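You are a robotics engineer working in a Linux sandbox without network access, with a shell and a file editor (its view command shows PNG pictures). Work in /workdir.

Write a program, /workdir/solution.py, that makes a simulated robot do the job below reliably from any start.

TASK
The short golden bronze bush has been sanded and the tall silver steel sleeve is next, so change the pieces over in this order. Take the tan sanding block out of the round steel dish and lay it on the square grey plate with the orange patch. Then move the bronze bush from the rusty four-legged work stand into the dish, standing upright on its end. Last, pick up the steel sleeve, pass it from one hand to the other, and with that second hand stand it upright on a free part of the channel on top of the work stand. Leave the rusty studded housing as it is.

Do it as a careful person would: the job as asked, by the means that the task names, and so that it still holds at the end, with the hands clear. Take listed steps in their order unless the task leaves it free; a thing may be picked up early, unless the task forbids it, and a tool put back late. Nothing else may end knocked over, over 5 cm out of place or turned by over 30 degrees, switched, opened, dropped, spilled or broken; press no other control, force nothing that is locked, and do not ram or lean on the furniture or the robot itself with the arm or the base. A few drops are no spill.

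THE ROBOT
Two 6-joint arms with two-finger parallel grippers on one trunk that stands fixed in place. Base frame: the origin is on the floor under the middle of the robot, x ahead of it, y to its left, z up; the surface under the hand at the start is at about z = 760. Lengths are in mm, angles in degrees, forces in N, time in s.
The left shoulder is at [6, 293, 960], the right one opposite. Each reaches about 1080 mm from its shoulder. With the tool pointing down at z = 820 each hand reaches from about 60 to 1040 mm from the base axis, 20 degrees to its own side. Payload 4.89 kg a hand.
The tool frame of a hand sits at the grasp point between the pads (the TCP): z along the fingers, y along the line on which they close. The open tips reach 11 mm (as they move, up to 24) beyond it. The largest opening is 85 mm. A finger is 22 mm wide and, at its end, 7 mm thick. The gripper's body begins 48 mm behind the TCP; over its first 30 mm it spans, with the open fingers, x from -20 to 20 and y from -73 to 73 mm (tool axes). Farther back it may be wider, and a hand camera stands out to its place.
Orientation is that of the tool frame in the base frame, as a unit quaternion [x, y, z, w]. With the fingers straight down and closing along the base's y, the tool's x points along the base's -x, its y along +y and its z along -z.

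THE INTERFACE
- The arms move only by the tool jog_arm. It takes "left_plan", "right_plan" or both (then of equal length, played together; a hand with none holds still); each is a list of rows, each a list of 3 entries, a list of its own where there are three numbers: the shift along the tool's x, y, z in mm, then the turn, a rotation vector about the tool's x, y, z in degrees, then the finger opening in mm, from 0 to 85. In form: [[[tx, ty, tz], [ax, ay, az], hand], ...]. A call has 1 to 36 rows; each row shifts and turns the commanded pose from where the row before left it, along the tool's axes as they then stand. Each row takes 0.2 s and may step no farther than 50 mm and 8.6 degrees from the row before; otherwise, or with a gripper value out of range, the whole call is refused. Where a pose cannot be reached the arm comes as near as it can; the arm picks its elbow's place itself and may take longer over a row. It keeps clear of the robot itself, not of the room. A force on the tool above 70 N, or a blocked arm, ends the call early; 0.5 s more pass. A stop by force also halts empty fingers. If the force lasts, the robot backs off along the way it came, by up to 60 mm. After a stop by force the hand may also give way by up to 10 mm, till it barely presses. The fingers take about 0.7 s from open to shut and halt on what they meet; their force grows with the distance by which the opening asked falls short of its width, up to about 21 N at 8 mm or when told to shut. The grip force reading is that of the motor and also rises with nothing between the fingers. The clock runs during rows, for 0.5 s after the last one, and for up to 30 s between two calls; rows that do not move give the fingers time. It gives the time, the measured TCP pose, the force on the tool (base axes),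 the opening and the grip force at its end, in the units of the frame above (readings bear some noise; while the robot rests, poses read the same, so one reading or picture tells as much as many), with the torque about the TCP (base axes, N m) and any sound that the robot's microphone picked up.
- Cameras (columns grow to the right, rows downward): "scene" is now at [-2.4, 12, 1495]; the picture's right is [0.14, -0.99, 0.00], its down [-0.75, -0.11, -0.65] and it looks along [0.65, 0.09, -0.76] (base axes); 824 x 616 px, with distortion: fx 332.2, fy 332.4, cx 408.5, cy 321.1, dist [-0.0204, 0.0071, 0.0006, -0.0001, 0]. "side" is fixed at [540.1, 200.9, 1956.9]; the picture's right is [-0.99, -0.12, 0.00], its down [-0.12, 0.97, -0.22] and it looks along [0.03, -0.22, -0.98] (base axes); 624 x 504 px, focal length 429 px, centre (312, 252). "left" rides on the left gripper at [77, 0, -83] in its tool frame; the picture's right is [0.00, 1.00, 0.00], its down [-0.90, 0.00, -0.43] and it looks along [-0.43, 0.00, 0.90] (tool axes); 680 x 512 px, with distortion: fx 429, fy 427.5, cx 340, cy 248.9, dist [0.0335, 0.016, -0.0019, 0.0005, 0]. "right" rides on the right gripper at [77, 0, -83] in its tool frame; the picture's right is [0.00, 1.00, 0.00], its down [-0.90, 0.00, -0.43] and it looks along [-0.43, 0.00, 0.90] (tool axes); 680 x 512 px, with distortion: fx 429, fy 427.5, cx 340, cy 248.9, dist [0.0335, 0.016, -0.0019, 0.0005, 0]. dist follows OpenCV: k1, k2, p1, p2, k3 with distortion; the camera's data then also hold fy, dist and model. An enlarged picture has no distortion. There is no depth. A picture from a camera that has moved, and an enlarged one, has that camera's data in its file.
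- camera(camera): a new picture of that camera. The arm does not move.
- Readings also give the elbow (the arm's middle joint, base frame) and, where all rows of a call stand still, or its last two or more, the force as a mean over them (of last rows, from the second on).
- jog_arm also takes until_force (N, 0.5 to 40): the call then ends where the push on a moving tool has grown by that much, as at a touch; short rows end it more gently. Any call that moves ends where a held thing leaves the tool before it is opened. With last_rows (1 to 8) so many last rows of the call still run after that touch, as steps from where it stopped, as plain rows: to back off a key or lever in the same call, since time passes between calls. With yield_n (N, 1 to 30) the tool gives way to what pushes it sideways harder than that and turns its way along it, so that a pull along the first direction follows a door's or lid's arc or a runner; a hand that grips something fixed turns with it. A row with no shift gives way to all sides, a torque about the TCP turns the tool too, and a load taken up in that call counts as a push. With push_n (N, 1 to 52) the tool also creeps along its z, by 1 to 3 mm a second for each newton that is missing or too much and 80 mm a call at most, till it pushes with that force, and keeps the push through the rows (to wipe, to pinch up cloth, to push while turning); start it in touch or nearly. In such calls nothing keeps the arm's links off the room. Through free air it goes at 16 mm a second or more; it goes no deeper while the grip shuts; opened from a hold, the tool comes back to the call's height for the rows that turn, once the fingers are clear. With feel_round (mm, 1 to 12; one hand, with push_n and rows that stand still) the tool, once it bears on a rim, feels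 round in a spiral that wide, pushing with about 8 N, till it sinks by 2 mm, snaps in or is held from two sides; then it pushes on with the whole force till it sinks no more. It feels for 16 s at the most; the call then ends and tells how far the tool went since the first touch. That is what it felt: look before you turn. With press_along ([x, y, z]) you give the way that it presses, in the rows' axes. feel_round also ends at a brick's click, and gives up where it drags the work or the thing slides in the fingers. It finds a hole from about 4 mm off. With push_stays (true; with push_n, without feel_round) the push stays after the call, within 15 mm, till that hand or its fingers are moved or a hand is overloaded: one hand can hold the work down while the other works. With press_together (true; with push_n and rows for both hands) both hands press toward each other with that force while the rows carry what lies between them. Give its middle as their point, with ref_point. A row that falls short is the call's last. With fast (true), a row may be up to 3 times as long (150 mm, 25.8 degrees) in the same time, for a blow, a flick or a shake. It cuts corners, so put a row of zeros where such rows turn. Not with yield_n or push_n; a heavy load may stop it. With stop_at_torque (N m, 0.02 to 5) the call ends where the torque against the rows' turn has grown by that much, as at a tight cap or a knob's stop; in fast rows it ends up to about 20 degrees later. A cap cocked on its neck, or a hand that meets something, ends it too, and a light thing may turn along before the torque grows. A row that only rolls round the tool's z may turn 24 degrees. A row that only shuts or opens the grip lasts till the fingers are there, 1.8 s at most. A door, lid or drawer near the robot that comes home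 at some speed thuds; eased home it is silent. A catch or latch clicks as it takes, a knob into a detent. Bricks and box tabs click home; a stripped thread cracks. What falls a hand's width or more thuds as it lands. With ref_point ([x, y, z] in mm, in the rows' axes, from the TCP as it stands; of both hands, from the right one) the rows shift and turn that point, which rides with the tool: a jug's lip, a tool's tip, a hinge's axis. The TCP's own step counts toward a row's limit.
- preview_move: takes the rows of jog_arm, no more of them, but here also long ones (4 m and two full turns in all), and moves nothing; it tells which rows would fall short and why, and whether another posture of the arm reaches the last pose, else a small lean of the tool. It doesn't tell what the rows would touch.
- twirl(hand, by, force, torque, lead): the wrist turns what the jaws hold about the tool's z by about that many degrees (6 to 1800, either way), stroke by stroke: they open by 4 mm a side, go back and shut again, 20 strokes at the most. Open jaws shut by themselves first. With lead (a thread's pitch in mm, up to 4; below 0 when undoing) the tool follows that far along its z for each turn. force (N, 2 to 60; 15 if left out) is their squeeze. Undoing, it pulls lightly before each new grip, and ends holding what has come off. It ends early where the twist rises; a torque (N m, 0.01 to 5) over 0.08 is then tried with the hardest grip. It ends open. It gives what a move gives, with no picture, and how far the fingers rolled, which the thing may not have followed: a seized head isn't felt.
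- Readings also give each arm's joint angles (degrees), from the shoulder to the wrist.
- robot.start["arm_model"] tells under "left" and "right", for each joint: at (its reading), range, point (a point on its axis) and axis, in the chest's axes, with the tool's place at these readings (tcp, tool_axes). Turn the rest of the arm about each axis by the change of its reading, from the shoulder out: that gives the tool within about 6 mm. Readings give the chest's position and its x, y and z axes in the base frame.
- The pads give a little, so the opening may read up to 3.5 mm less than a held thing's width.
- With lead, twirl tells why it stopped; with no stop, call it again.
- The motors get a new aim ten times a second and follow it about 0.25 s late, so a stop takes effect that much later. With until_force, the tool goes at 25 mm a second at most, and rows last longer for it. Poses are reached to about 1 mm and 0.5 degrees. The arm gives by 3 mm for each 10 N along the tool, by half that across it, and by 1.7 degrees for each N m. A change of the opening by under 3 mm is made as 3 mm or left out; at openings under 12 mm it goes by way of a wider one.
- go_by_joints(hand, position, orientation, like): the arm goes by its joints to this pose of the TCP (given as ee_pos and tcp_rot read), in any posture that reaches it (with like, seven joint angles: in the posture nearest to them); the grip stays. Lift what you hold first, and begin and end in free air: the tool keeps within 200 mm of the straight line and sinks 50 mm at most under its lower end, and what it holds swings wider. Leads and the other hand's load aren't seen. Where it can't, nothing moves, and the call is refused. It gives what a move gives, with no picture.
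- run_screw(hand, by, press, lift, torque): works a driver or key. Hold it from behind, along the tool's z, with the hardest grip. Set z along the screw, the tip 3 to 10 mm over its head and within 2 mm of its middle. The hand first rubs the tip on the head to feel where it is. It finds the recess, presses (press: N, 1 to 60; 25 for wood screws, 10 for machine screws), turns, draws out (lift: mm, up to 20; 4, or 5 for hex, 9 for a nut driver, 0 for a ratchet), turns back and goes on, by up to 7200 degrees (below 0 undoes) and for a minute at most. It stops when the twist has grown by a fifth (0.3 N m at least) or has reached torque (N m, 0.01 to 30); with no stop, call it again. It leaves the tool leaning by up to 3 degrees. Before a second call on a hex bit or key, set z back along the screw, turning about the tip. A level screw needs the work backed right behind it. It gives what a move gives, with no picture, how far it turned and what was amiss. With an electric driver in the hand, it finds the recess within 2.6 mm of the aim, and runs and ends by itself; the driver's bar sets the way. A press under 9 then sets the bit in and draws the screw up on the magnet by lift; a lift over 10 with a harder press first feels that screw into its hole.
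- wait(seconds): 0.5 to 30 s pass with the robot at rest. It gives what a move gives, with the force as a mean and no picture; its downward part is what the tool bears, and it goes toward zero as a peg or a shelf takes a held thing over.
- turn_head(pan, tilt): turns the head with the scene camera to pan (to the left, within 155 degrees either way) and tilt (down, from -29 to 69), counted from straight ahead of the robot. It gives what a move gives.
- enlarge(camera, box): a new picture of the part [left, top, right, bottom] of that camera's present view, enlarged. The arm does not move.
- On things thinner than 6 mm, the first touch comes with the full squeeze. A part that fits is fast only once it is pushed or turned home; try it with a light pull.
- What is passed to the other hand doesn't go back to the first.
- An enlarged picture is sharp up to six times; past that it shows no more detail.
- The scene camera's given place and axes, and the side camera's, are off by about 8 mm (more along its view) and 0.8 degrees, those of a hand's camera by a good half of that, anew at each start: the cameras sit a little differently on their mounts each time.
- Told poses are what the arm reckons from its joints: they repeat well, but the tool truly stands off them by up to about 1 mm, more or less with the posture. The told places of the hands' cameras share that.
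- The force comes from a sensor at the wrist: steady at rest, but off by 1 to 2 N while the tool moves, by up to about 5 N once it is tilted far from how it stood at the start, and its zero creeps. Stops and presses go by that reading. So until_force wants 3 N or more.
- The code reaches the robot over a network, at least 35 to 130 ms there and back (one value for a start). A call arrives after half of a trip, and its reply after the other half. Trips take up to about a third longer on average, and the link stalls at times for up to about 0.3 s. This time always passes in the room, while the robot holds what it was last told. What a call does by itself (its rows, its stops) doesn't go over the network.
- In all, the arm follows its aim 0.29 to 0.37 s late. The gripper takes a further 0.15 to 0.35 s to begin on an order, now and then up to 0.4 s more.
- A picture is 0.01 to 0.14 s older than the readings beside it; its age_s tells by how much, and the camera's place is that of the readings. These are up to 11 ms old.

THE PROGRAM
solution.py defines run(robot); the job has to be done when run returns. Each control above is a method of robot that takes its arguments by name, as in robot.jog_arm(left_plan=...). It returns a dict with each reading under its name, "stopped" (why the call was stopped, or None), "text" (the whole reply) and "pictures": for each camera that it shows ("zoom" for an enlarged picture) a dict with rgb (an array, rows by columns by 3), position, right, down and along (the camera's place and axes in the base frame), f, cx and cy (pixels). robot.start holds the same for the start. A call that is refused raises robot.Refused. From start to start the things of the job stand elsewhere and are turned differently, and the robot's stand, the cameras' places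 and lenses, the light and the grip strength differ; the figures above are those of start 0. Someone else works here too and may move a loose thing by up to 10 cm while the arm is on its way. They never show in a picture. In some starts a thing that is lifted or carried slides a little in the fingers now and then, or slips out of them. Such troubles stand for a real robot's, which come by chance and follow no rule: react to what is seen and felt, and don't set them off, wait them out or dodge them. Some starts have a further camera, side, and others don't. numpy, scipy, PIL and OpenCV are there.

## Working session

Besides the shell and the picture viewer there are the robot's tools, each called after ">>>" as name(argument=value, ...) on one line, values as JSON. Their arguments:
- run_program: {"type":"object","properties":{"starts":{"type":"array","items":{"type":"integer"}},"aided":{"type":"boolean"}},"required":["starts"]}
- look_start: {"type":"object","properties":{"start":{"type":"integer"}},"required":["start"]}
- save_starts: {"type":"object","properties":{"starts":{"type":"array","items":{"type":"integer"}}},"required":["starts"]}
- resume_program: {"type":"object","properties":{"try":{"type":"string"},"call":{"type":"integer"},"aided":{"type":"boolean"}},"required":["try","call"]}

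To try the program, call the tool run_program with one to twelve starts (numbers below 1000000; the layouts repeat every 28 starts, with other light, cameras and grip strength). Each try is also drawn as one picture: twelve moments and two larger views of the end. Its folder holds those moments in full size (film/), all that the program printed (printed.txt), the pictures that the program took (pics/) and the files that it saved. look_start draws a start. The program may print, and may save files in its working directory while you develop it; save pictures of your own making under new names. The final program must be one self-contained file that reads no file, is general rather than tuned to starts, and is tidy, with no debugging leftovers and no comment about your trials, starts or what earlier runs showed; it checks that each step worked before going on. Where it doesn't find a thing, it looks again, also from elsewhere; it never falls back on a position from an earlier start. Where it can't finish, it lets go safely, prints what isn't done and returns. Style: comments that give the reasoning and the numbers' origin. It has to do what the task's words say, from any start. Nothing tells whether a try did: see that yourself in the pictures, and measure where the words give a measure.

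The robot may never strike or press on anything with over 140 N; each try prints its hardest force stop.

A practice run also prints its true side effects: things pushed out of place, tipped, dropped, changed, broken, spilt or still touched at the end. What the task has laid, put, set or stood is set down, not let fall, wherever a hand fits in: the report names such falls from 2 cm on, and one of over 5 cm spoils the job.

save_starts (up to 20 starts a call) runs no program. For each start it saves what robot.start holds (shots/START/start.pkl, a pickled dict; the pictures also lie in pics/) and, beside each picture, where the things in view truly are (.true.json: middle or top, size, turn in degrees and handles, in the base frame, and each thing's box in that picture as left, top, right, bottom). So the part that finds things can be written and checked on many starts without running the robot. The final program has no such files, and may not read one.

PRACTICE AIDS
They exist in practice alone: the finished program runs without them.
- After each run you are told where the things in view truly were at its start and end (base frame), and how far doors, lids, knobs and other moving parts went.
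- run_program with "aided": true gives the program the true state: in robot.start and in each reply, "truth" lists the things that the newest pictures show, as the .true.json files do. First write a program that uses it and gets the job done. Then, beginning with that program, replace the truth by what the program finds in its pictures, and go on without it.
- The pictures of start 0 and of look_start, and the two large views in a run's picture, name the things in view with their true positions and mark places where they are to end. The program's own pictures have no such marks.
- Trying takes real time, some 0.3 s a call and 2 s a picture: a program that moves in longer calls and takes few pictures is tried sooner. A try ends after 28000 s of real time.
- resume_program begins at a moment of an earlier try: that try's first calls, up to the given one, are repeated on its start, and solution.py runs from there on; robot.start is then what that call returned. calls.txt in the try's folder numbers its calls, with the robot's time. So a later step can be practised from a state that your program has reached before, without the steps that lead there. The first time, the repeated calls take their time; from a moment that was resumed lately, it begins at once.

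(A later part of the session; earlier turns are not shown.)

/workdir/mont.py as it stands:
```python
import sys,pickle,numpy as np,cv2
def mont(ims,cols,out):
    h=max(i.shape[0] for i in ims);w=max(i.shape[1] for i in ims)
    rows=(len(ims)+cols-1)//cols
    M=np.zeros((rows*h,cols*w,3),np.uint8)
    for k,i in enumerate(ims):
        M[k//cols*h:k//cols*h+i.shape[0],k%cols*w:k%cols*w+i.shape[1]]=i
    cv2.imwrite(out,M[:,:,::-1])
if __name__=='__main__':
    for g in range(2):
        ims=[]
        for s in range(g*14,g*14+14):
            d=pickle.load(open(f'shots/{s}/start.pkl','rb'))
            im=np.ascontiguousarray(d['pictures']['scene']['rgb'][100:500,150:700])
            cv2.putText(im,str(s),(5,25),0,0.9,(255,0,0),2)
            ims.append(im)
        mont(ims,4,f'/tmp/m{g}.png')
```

View /tmp/m0.png

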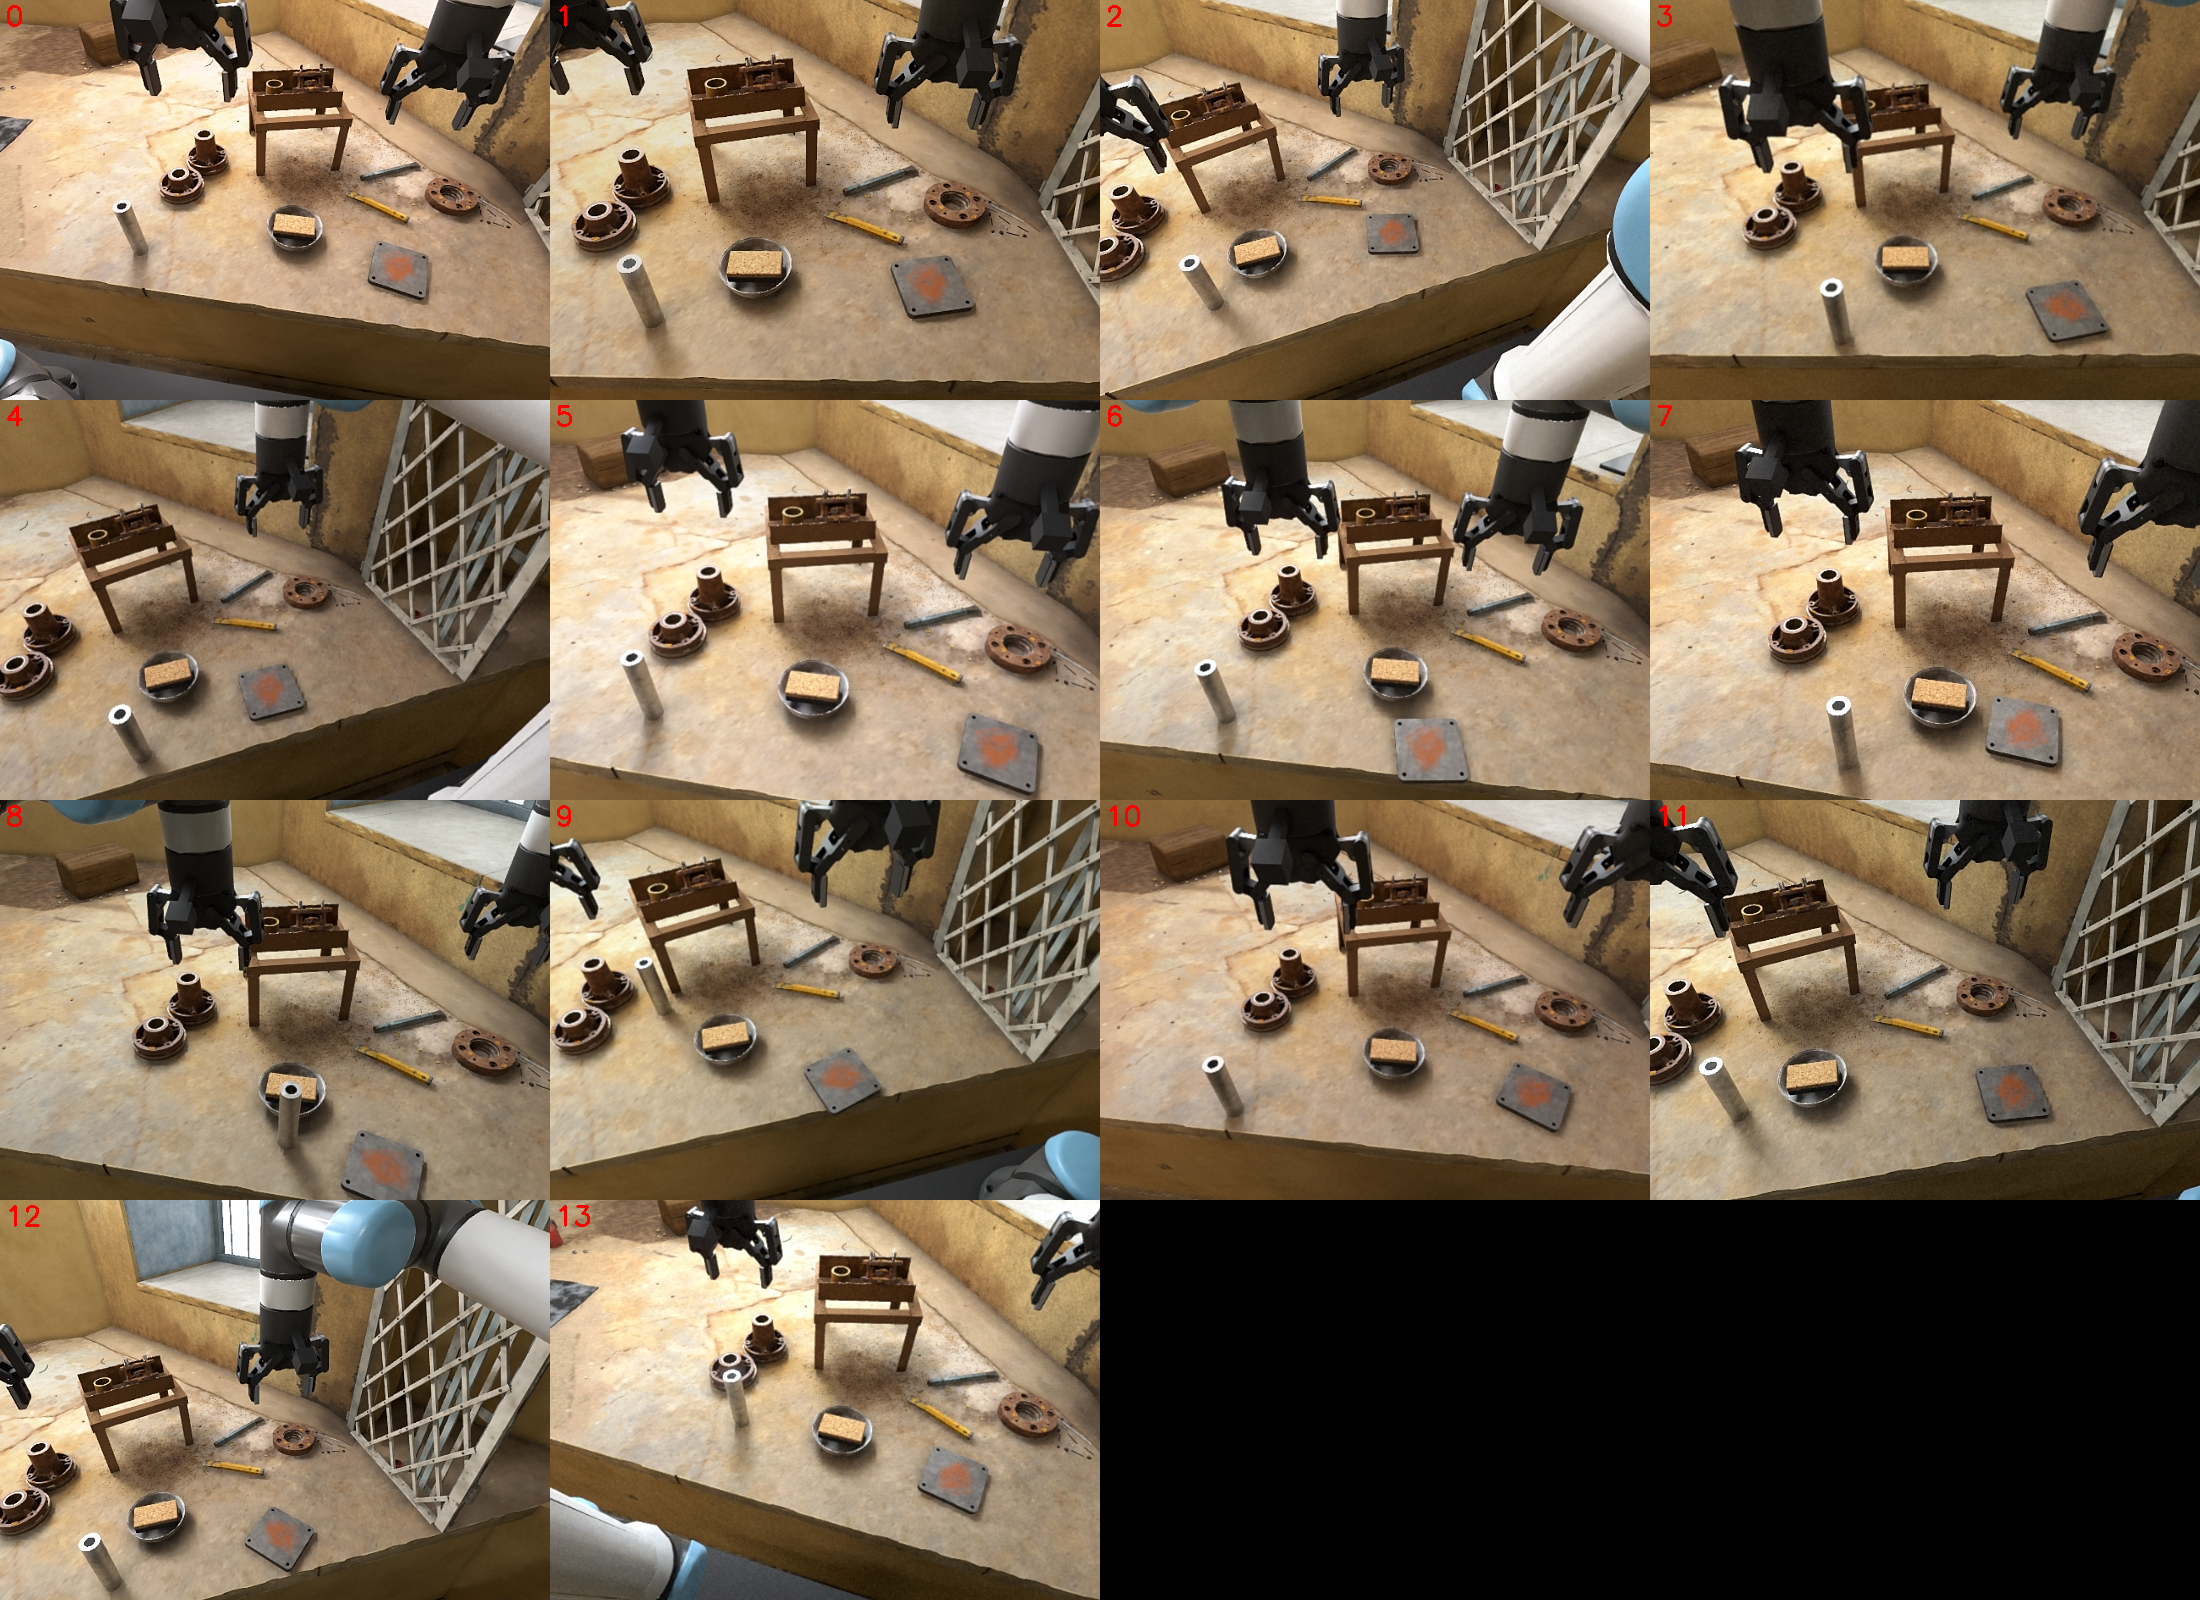

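View /tmp/m1.png

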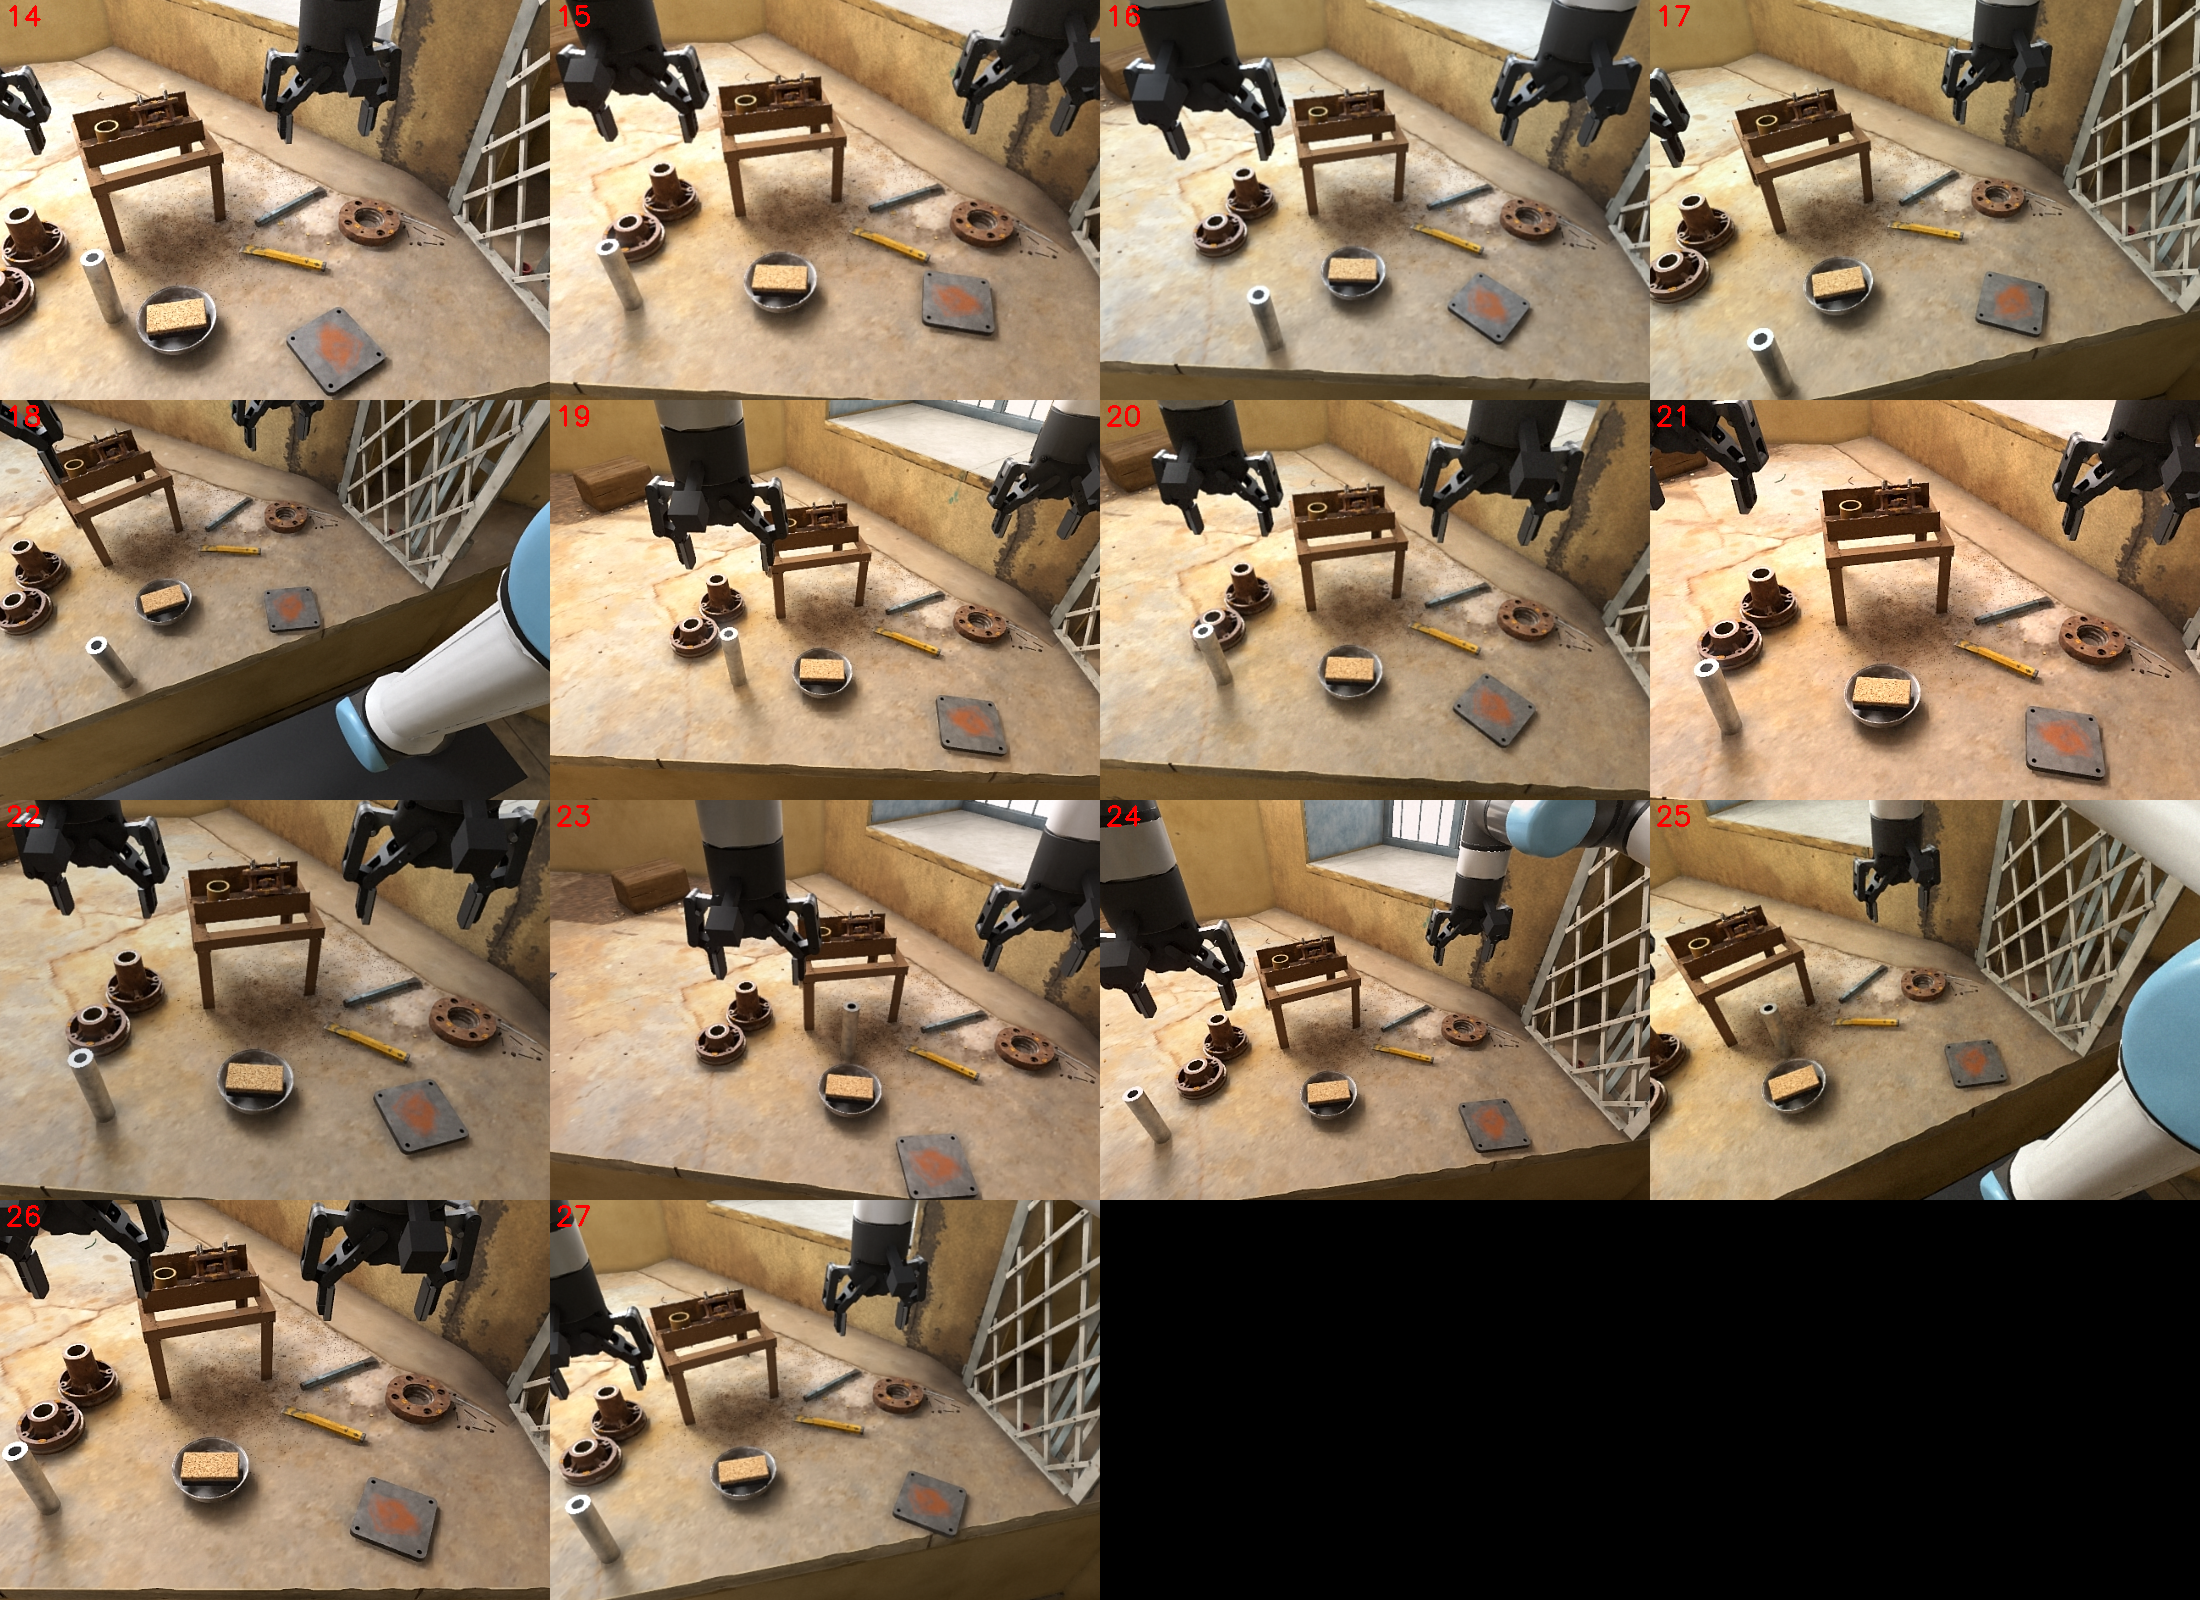

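```bash
cd /workdir; cat > kin.py <<'E'
import numpy as np, pickle
from scipy.spatial.transform import Rotation as Rot
from scipy.optimize import least_squares
class Arm:
    def __init__(s,m,chest):
        idx=[0,1,3,4,5,6]
        s.at=np.array(m['at'])[idx]; s.rng=np.array(m['range'])[idx]
        s.pt=np.array(m['point'])[idx]+chest; s.ax=np.array(m['axis'])[idx]; s.ax/=np.linalg.norm(s.ax,axis=1)[:,None]
        s.tcp=np.array(m['tcp'])+chest; s.R=np.array(m['tool_axes']).T
    def fk(s,q):
        R=np.eye(3);t=np.zeros(3);pts=[];axs=[]
        for i in range(6):
            pts.append(R@s.pt[i]+t);axs.append(R@s.ax[i])
            Ri=Rot.from_rotvec(s.ax[i]*np.radians(q[i]-s.at[i])).as_matrix()
            t=R@(s.pt[i]-Ri@s.pt[i])+t;R=R@Ri
        return R@s.tcp+t,R@s.R,np.array(pts),np.array(axs)
    def ik(s,p,R,q0=None,it=60):
        q=np.array(s.at if q0 is None else q0,float)
        for k in range(it):
            pp,RR,pts,axs=s.fk(q)
            e=np.r_[p-pp,300*Rot.from_matrix(R@RR.T).as_rotvec()]
            if np.linalg.norm(e)<0.3:break
            J=np.vstack([np.cross(axs,pp-pts).T,300*axs.T])
            dq=np.degrees(np.linalg.solve(J.T@J+100*np.eye(6),J.T@e))
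            dq*=min(1,15/np.abs(dq).max())
            q=np.clip(q+dq,s.rng[:,0],s.rng[:,1])
        return q,np.linalg.norm(e)
def tool(head,tilt,roll=0):
    """head: azimuth of approach; tilt from straight down"""
    R0=np.diag([-1.,1,-1])
    return Rot.from_euler('z',head,degrees=True).as_matrix()@Rot.from_euler('y',-tilt,degrees=True).as_matrix()@R0@Rot.from_euler('z',roll,degrees=True).as_matrix()
d=pickle.load(open('/workdir/shots/0/start.pkl','rb'))
A={h:Arm(d['arm_model'][h],np.array(d['chest position'])) for h in('left','right')}
if __name__=='__main__':
    np.set_printoptions(precision=0,suppress=True)
    print(tool(0,30))
    for name,ps in [('bush',[(983,107,1000),(933,207,1000),(883,107,1000),(1030,60,1000)]),('place',[(983,107,1090),(933,207,1090),(883,107,1090),(983,207,1090)])]:
      for h in A:
        for p in ps:
            for tilt in (0,15,30,45,60,75,90):
                q,e=A[h].ik(np.array(p,float),tool(15,tilt))
                if e<1: print(name,h,p,tilt,q)
E
python3 kin.py
cat > solution.py <<'E'
import numpy as np
from scipy.spatial.transform import Rotation as Rot
def tool(head,tilt,roll=0):
    R0=np.diag([-1.,1,-1])
    return Rot.from_euler('z',head,degrees=True).as_matrix()@Rot.from_euler('y',-tilt,degrees=True).as_matrix()@R0@Rot.from_euler('z',roll,degrees=True).as_matrix()
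S={}
def move(robot,h,p,R,w=85):
    s=S['r']
    p0=np.array(s[h+'_ee_pos']);R0=Rot.from_quat(s[h+'_tcp_rot']).as_matrix()
    rv=Rot.from_matrix(R0.T@R).as_rotvec()
    d=np.array(p)-p0
    n=int(max(np.linalg.norm(d)/40,np.degrees(np.linalg.norm(rv))/8))+1
    rows=[]
    for k in range(n):
        Rk=R0@Rot.from_rotvec(rv*k/n).as_matrix()
        rows.append([(Rk.T@d/n).tolist(),np.degrees(rv/n).tolist(),w])
    r=robot.jog_arm(**{h+'_plan':rows}); S['r']=r
    print(r['text'], list(r['pictures']))
    return r
def run(robot):
    S['r']=robot.start
    print([a for a in dir(robot) if not a.startswith('_')])
    r=robot.enlarge(camera='scene',box=[380,140,520,290]); print(r['text'],{k:(v if k!='rgb' else v.shape) for k,v in r['pictures']['zoom'].items()})
    r=robot.enlarge(camera='side',box=[60,180,240,340])
    r=robot.enlarge(camera='scene',box=[400,290,490,365])
    move(robot,'left',[800,100,1200],tool(15,15))
    r=robot.camera(camera='left'); print(r['text'])
    move(robot,'left',[880,90,1110],tool(15,20))
    r=robot.camera(camera='left')
    move(robot,'left',[820,75,1100],tool(15,45))
    r=robot.camera(camera='left')
    move(robot,'left',[750,55,1080],tool(15,90))
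    r=robot.camera(camera='left')
    r=robot.camera(camera='scene')
    move(robot,'left',[600,300,1200],tool(0,0))
    move(robot,'right',[580,0,950],tool(0,0))
    r=robot.camera(camera='right')
    print(robot.preview_move(right_plan=[[[-600,0,0],[0,0,0],85]]))
E
```

```text
[[-1.  0.  0.]
 [ 0.  1.  0.]
 [-0.  0. -1.]]
bush left (983, 107, 1000) 30 [ 14.  65.  21. 113. 104.  26.]
bush left (983, 107, 1000) 45 [ 16.  59.  41. 141. 111.  23.]
bush left (983, 107, 1000) 60 [ 17.  61.  48. 165. 118.  18.]
bush left (983, 107, 1000) 75 [ 18.  67.  47. 186. 122.  10.]
bush left (983, 107, 1000) 90 [ 19.  77.  37. 204. 124.   0.]
bush left (933, 207, 1000) 15 [  7.  54.  36. 104.  95.  21.]
bush left (933, 207, 1000) 30 [  8.  47.  55. 131. 101.  20.]
bush left (933, 207, 1000) 45 [ 10.  46.  67. 155. 107.  18.]
bush left (933, 207, 1000) 60 [ 11.  49.  72. 178. 112.  14.]
bush left (933, 207, 1000) 75 [ 12.  55.  72. 200. 116.   7.]
bush left (933, 207, 1000) 90 [ 12.  64.  66. 219. 117.   0.]
bush left (883, 107, 1000) 15 [ 14.  51.  41. 106.  97.  28.]
bush left (883, 107, 1000) 30 [ 16.  46.  58. 130. 105.  28.]
bush left (883, 107, 1000) 45 [ 18.  45.  68. 153. 113.  25.]
bush left (883, 107, 1000) 60 [ 20.  48.  73. 176. 120.  19.]
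bush left (883, 107, 1000) 75 [ 21.  55.  72. 199. 125.  11.]
bush left (883, 107, 1000) 90 [ 21.  64.  65. 219. 126.   0.]
bush left (1030, 60, 1000) 60 [ 20.  76.  17. 148. 119.  19.]
bush left (1030, 60, 1000) 75 [ 20.  84.  11. 167. 124.  10.]
bush right (983, 107, 1000) 60 [ 24.  75.  20. 155.  98.   5.]
bush right (983, 107, 1000) 75 [ 25.  79.  22. 176.  99.   3.]
bush right (883, 107, 1000) 30 [ 26.  61.  29. 120.  96.  10.]
bush right (883, 107, 1000) 45 [ 27.  56.  48. 149.  98.   8.]
bush right (883, 107, 1000) 60 [ 27.  57.  56. 173. 101.   6.]
bush right (883, 107, 1000) 75 [ 28.  62.  57. 194. 102.   3.]
bush right (883, 107, 1000) 90 [ 28.  71.  50. 211. 103.   0.]
place left (983, 107, 1090) 45 [ 16.  58.  31. 129. 111.  23.]
place left (983, 107, 1090) 60 [ 17.  57.  43. 155. 118.  18.]
place left (983, 107, 1090) 75 [ 18.  61.  45. 178. 122.  10.]
place left (983, 107, 1090) 90 [ 19.  70.  37. 197. 124.   0.]
place left (933, 207, 1090) 15 [ 7. 59. 14. 86. 95. 21.]
place left (933, 207, 1090) 30 [  8.  45.  45. 119. 101.  20.]
place left (933, 207, 1090) 45 [ 10.  42.  60. 144. 107.  18.]
place left (933, 207, 1090) 60 [ 11.  43.  68. 169. 112.  14.]
place left (933, 207, 1090) 75 [ 12.  48.  70. 192. 116.   7.]
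place left (933, 207, 1090) 90 [ 12.  56.  66. 212. 117.   0.]
place left (883, 107, 1090) 15 [14. 53. 24. 91. 97. 28.]
place left (883, 107, 1090) 30 [ 16.  44.  48. 118. 105.  28.]
place left (883, 107, 1090) 45 [ 18.  41.  62. 142. 113.  25.]
place left (883, 107, 1090) 60 [ 20.  42.  69. 166. 120.  19.]
place left (883, 107, 1090) 75 [ 21.  48.  71. 190. 125.  11.]
place left (883, 107, 1090) 90 [ 21.  56.  66. 212. 126.   0.]
place left (983, 207, 1090) 30 [  8.  57.  24. 109. 101.  20.]
place left (983, 207, 1090) 45 [  9.  50.  46. 138. 107.  18.]
place left (983, 207, 1090) 60 [ 10.  50.  56. 163. 112.  13.]
place left (983, 207, 1090) 75 [ 11.  54.  58. 186. 115.   7.]
place left (983, 207, 1090) 90 [ 11.  62.  53. 205. 116.   0.]
place right (983, 107, 1090) 75 [ 25.  75.  17. 167.  99.   3.]
place right (883, 107, 1090) 45 [ 27.  54.  40. 138.  98.   8.]
place right (883, 107, 1090) 60 [ 27.  52.  51. 163. 101.   6.]
place right (883, 107, 1090) 75 [ 28.  56.  55. 186. 102.   3.]
place right (883, 107, 1090) 90 [ 28.  63.  51. 204. 103.   0.]
```

>>> run_program(starts=[0])

```text
start 0: the program ran to its end; ended at 16 s after 16 calls; force stops 0; side effects: none; picture: runs/003_start0/film.png
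truly, at the start (base frame, mm): sanding block middle [580.0, 0.0, 793.0], turned -90.0 degrees; motor base plate middle [506.0, -276.0, 767.0], turned -103.0 degrees; bronze bush middle [933.0, 107.0, 990.0], turned -90.0 degrees; nut dish top [580.0, 0.0, 774.0], turned -90.0 degrees; shaft sleeve middle [464.0, 401.0, 845.0], turned 177.0 degrees; work stand channel top [951.0, 40.0, 965.0], turned -75.0 degrees
truly, at the end (base frame, mm): sanding block middle [580.0, 0.0, 793.0], turned -90.0 degrees; motor base plate middle [506.0, -276.0, 767.0], turned -103.0 degrees; bronze bush middle [933.0, 107.0, 990.0], turned -90.0 degrees; nut dish top [580.0, 0.0, 774.0], turned -90.0 degrees; shaft sleeve middle [464.0, 401.0, 845.0], turned 177.0 degrees; work stand channel top [951.0, 40.0, 965.0], turned -75.0 degrees; steel parts dish middle [580.0, 0.0, 781.0], turned -90.0 degrees; rust flake middle [737.0, -45.0, 761.0], turned -48.0 degrees; rust flake middle [772.0, 39.0, 761.0], turned 178.0 degrees; rust flake middle [781.0, -28.0, 761.0], turned -23.0 degrees; rust flake middle [772.0, -88.0, 761.0], turned 111.0 degrees; rust flake middle [814.0, 6.0, 761.0], turned -90.0 degrees; rust flake middle [821.0, -64.0, 761.0], turned 44.0 degrees; rust flake middle [813.0, -129.0, 761.0], turned -115.0 degrees; yellow cold chisel middle [721.0, -235.0, 771.0], turned 62.0 degrees; rust flake middle [861.0, -165.0, 761.0], turned 19.0 degrees
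_elbow: [328.9, 252.0, 1243.0]
right_ee_pos: [445.7, -162.3, 1227.3]
right_tcp_rot: [-0.002, 1.0, -0.001, 0.002]
right_ft_force: [0.2, -0.4, 0.1]
right_moment: [0.07, 0.04, 0.01]
right_gripper_width: 85.1
right_grasp_force: 0.0
right_joint angles: [17.0, -5.3, 0.0, 82.6, 77.6, 90.1, 16.8]
right_elbow: [21.2, -425.2, 1382.8]
left joints allow a turn about the tool's z of: [170.0, -170.0]
chest position: [0.0, -0.0, 960.0]
chest axes: [[1.0, 0.0, 0.0], [0.0, 1.0, 0.0], [0.0, 0.0, 1.0]]
head pan, tilt: [8.1, 49.3] []
time_s: 13.0
left_ee_pos: [599.9, 299.5, 1199.6]
left_tcp_rot: [-0.002, 1.0, -0.001, 0.002]
left_ft_force: [-0.1, -0.2, 0.2]
left_moment: [0.03, 0.0, 0.01]
left_gripper_width: 85.1
left_grasp_force: 0.0
left_joint angles: [-1.5, 6.4, 0.0, 75.0, 81.7, 89.9, -1.3]
left_elbow: [108.0, 413.9, 1382.0]
right_ee_pos: [445.8, -162.2, 1227.3]
right_tcp_rot: [-0.002, 1.0, -0.001, 0.002]
right_ft_force: [0.0, 0.2, 0.1]
right_moment: [-0.04, 0.01, 0.0]
right_gripper_width: 85.1
right_grasp_force: 0.1
right_joint angles: [17.0, -5.3, 0.0, 82.6, 77.5, 90.1, 16.8]
right_elbow: [21.2, -425.2, 1382.8]
left joints allow a turn about the tool's z of: [170.0, -170.0]
chest position: [0.0, -0.0, 960.0]
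chest axes: [[1.0, 0.0, 0.0], [0.0, 1.0, 0.0], [0.0, 0.0, 1.0]]
head pan, tilt: [8.1, 49.3] []
time_s: 15.5
left_ee_pos: [599.9, 299.6, 1199.5]
left_tcp_rot: [-0.002, 1.0, -0.001, 0.002]
left_ft_force: [-0.4, -0.4, 0.5]
left_moment: [0.06, -0.06, 0.0]
left_gripper_width: 85.1
left_grasp_force: 0.1
left_joint angles: [-1.5, 6.4, 0.0, 75.0, 81.7, 89.9, -1.3]
left_elbow: [108.0, 413.9, 1382.0]
right_ee_pos: [580.0, 0.3, 950.4]
right_tcp_rot: [-0.002, 1.0, -0.002, 0.001]
right_ft_force: [-0.2, 0.4, 0.1]
right_moment: [-0.03, -0.06, 0.02]
right_gripper_width: 85.1
right_grasp_force: 0.0
right_joint angles: [27.4, 26.8, 0.0, 85.2, 112.1, 90.2, 27.3]
right_elbow: [227.1, -325.3, 1339.2]
right joints allow a turn about the tool's z of: [140.0, -200.0]
chest position: [0.1, 0.1, 960.0]
chest axes: [[1.0, 0.0001, -0.0001], [-0.0001, 1.0, 0.0], [0.0001, 0.0, 1.0]]
head pan, tilt: [8.1, 49.3] []
{'stopped': None, 'text': 'right hand would fall short: row 1 (row 1: joint 3 at its end (1 is at the shoulder); short by 330.0 mm and 0.0 degrees; no clear posture reaches the last pose from here)', 'right hand would fall short': 'row 1 (row 1: joint 3 at its end (1 is at the shoulder); short by 330.0 mm and 0.0 degrees; no clear posture reaches the last pose from here)', 'pictures': {}}
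```

```bash
cd /workdir; ls runs/003_start0 runs/003_start0/*; cat runs/003_start0/calls.txt | cut -c1-200; head -60 runs/003_start0/printed.txt
```

```text
runs/003_start0/calls.txt
runs/003_start0/film.png
runs/003_start0/printed.txt
runs/003_start0/solution.py

runs/003_start0:
calls.txt
film
film.png
pics
printed.txt
solution.py

runs/003_start0/film:
00_0s.png
01_0s.png
02_5s.png
03_5s.png
04_5s.png
05_9s.png
06_9s.png
07_16s.png
08_16s.png
09_16s.png
10_16s.png
11_16s.png

runs/003_start0/pics:
000_left.json
000_left.png
000_right.json
000_right.png
000_scene.json
000_scene.png
000_side.json
000_side.png
001_zoom.json
001_zoom.png
002_zoom.json
002_zoom.png
003_zoom.json
003_zoom.png
005_left.json
005_left.png
008_left.json
008_left.png
010_left.json
010_left.png
012_left.json
012_left.png
013_scene.json
013_scene.png
017_right.json
017_right.png
1 0.1 s enlarge
2 0.2 s enlarge
3 0.3 s enlarge
4 3.5 s jog_arm
5 3.5 s camera
6 5.1 s jog_arm
7 5.1 s camera
8 6.7 s jog_arm
9 6.8 s camera
10 8.7 s jog_arm
11 8.8 s camera
12 8.9 s camera
13 13.0 s jog_arm
14 15.5 s jog_arm
15 15.6 s camera
16 15.7 s preview_move
['Refused', 'start']
4.05 times; it has an f, cx and cy of its own {'position': array([  -2.4,   12. , 1495. ]), 'right': array([ 0.1417, -0.9899,  0.    ]), 'down': array([-0.7509, -0.1075, -0.6516]), 'along': array([ 0.645 ,  0.0924, -0.7586]), 'f': 1344.9, 'cx': 242.5, 'cy': 738.9, 'age_s': 0.119, 'rgb': (613, 824, 3)}
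time_s: 3.5
left_ee_pos: [799.3, 100.0, 1200.6]
left_tcp_rot: [-0.126, 0.984, 0.017, 0.128]
left_ft_force: [-0.2, -0.2, -0.3]
left_moment: [0.03, -0.05, 0.02]
left_gripper_width: 85.1
left_grasp_force: 0.0
left_joint angles: [16.1, 41.1, 0.0, 29.2, 83.0, 97.6, 29.9]
left_elbow: [326.0, 335.8, 1280.0]
right_ee_pos: [445.8, -162.3, 1227.3]
right_tcp_rot: [-0.002, 1.0, -0.001, 0.002]
right_ft_force: [0.1, -0.1, 0.1]
right_moment: [0.04, 0.02, 0.01]
right_gripper_width: 85.1
right_grasp_force: 0.2
right_joint angles: [17.1, -5.3, 0.0, 82.6, 77.6, 90.1, 16.8]
right_elbow: [21.2, -425.2, 1382.8]
left joints allow a turn about the tool's z of: [200.0, -140.0]
chest position: [0.1, -0.1, 960.0]
chest axes: [[1.0, -0.0001, -0.0001], [0.0001, 1.0, 0.0001], [0.0001, -0.0001, 1.0]]
head pan, tilt: [8.1, 49.3] []
taken
time_s: 5.1
left_ee_pos: [880.8, 90.1, 1109.9]
left_tcp_rot: [-0.13, 0.976, 0.025, 0.172]
left_ft_force: [-0.6, -0.8, -0.3]
left_moment: [0.1, -0.11, 0.05]
left_gripper_width: 85.1
left_grasp_force: 0.1
left_joint angles: [16.0, 51.0, 0.0, 27.1, 95.3, 100.3, 29.6]
left_elbow: [376.1, 322.0, 1227.0]
right_ee_pos: [445.8, -162.3, 1227.3]
right_tcp_rot: [-0.002, 1.0, -0.001, 0.002]
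right_ft_force: [0.1, -0.1, 0.0]
right_moment: [0.02, 0.0, -0.01]
right_gripper_width: 85.1
right_grasp_force: 0.0
right_joint angles: [17.0, -5.3, 0.0, 82.6, 77.6, 90.1, 16.8]
right_elbow: [21.2, -425.2, 1382.8]
left joints allow a turn about the tool's z of: [200.0, -140.0]
chest position: [0.0, -0.0, 960.0]
chest axes: [[1.0, 0.0, 0.0], [0.0, 1.0, 0.0], [0.0, 0.0, 1.0]]
head pan, tilt: [8.1, 49.3] []
time_s: 6.7
left_ee_pos: [820.1, 75.0, 1099.6]
left_tcp_rot: [-0.124, 0.915, 0.048, 0.381]
left_ft_force: [0.1, -1.0, -1.0]
left_moment: [0.16, -0.12, 0.15]
left_gripper_width: 85.1
left_grasp_force: 0.0
left_joint angles: [22.3, 34.6, 0.0, 70.5, 143.6, 115.4, 28.7]
left_elbow: [280.0, 322.2, 1309.9]
right_ee_pos: [445.7, -162.1, 1227.3]
right_tcp_rot: [-0.002, 1.0, -0.001, 0.002]
right_ft_force: [0.0, -0.4, -0.2]
right_moment: [0.06, 0.01, 0.01]
right_gripper_width: 85.1
right_grasp_force: 0.1
```

```bash
cd /workdir; cat > mm.py <<'E'
import sys,cv2,numpy as np
from mont import mont
out=sys.argv[1];cols=int(sys.argv[2]);sc=float(sys.argv[3])
ims=[]
for f in sys.argv[4:]:
    im=cv2.imread(f)[:,:,::-1]
    im=np.ascontiguousarray(cv2.resize(im,None,fx=sc,fy=sc,interpolation=cv2.INTER_AREA if sc<1 else cv2.INTER_CUBIC))
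    cv2.putText(im,'/'.join(f.split('/')[-3::2])[:-4],(3,14),0,0.45,(0,255,0),1)
    ims.append(im)
mont(ims,cols,out)
E
P=runs/003_start0/pics; python3 mm.py /tmp/a.png 2 1 $P/00[123]_zoom.png $P/013_scene.png; python3 mm.py /tmp/b.png 3 1 $P/0{05,08,10,12}_left.png $P/017_right.png
```

```text
(no output)
```

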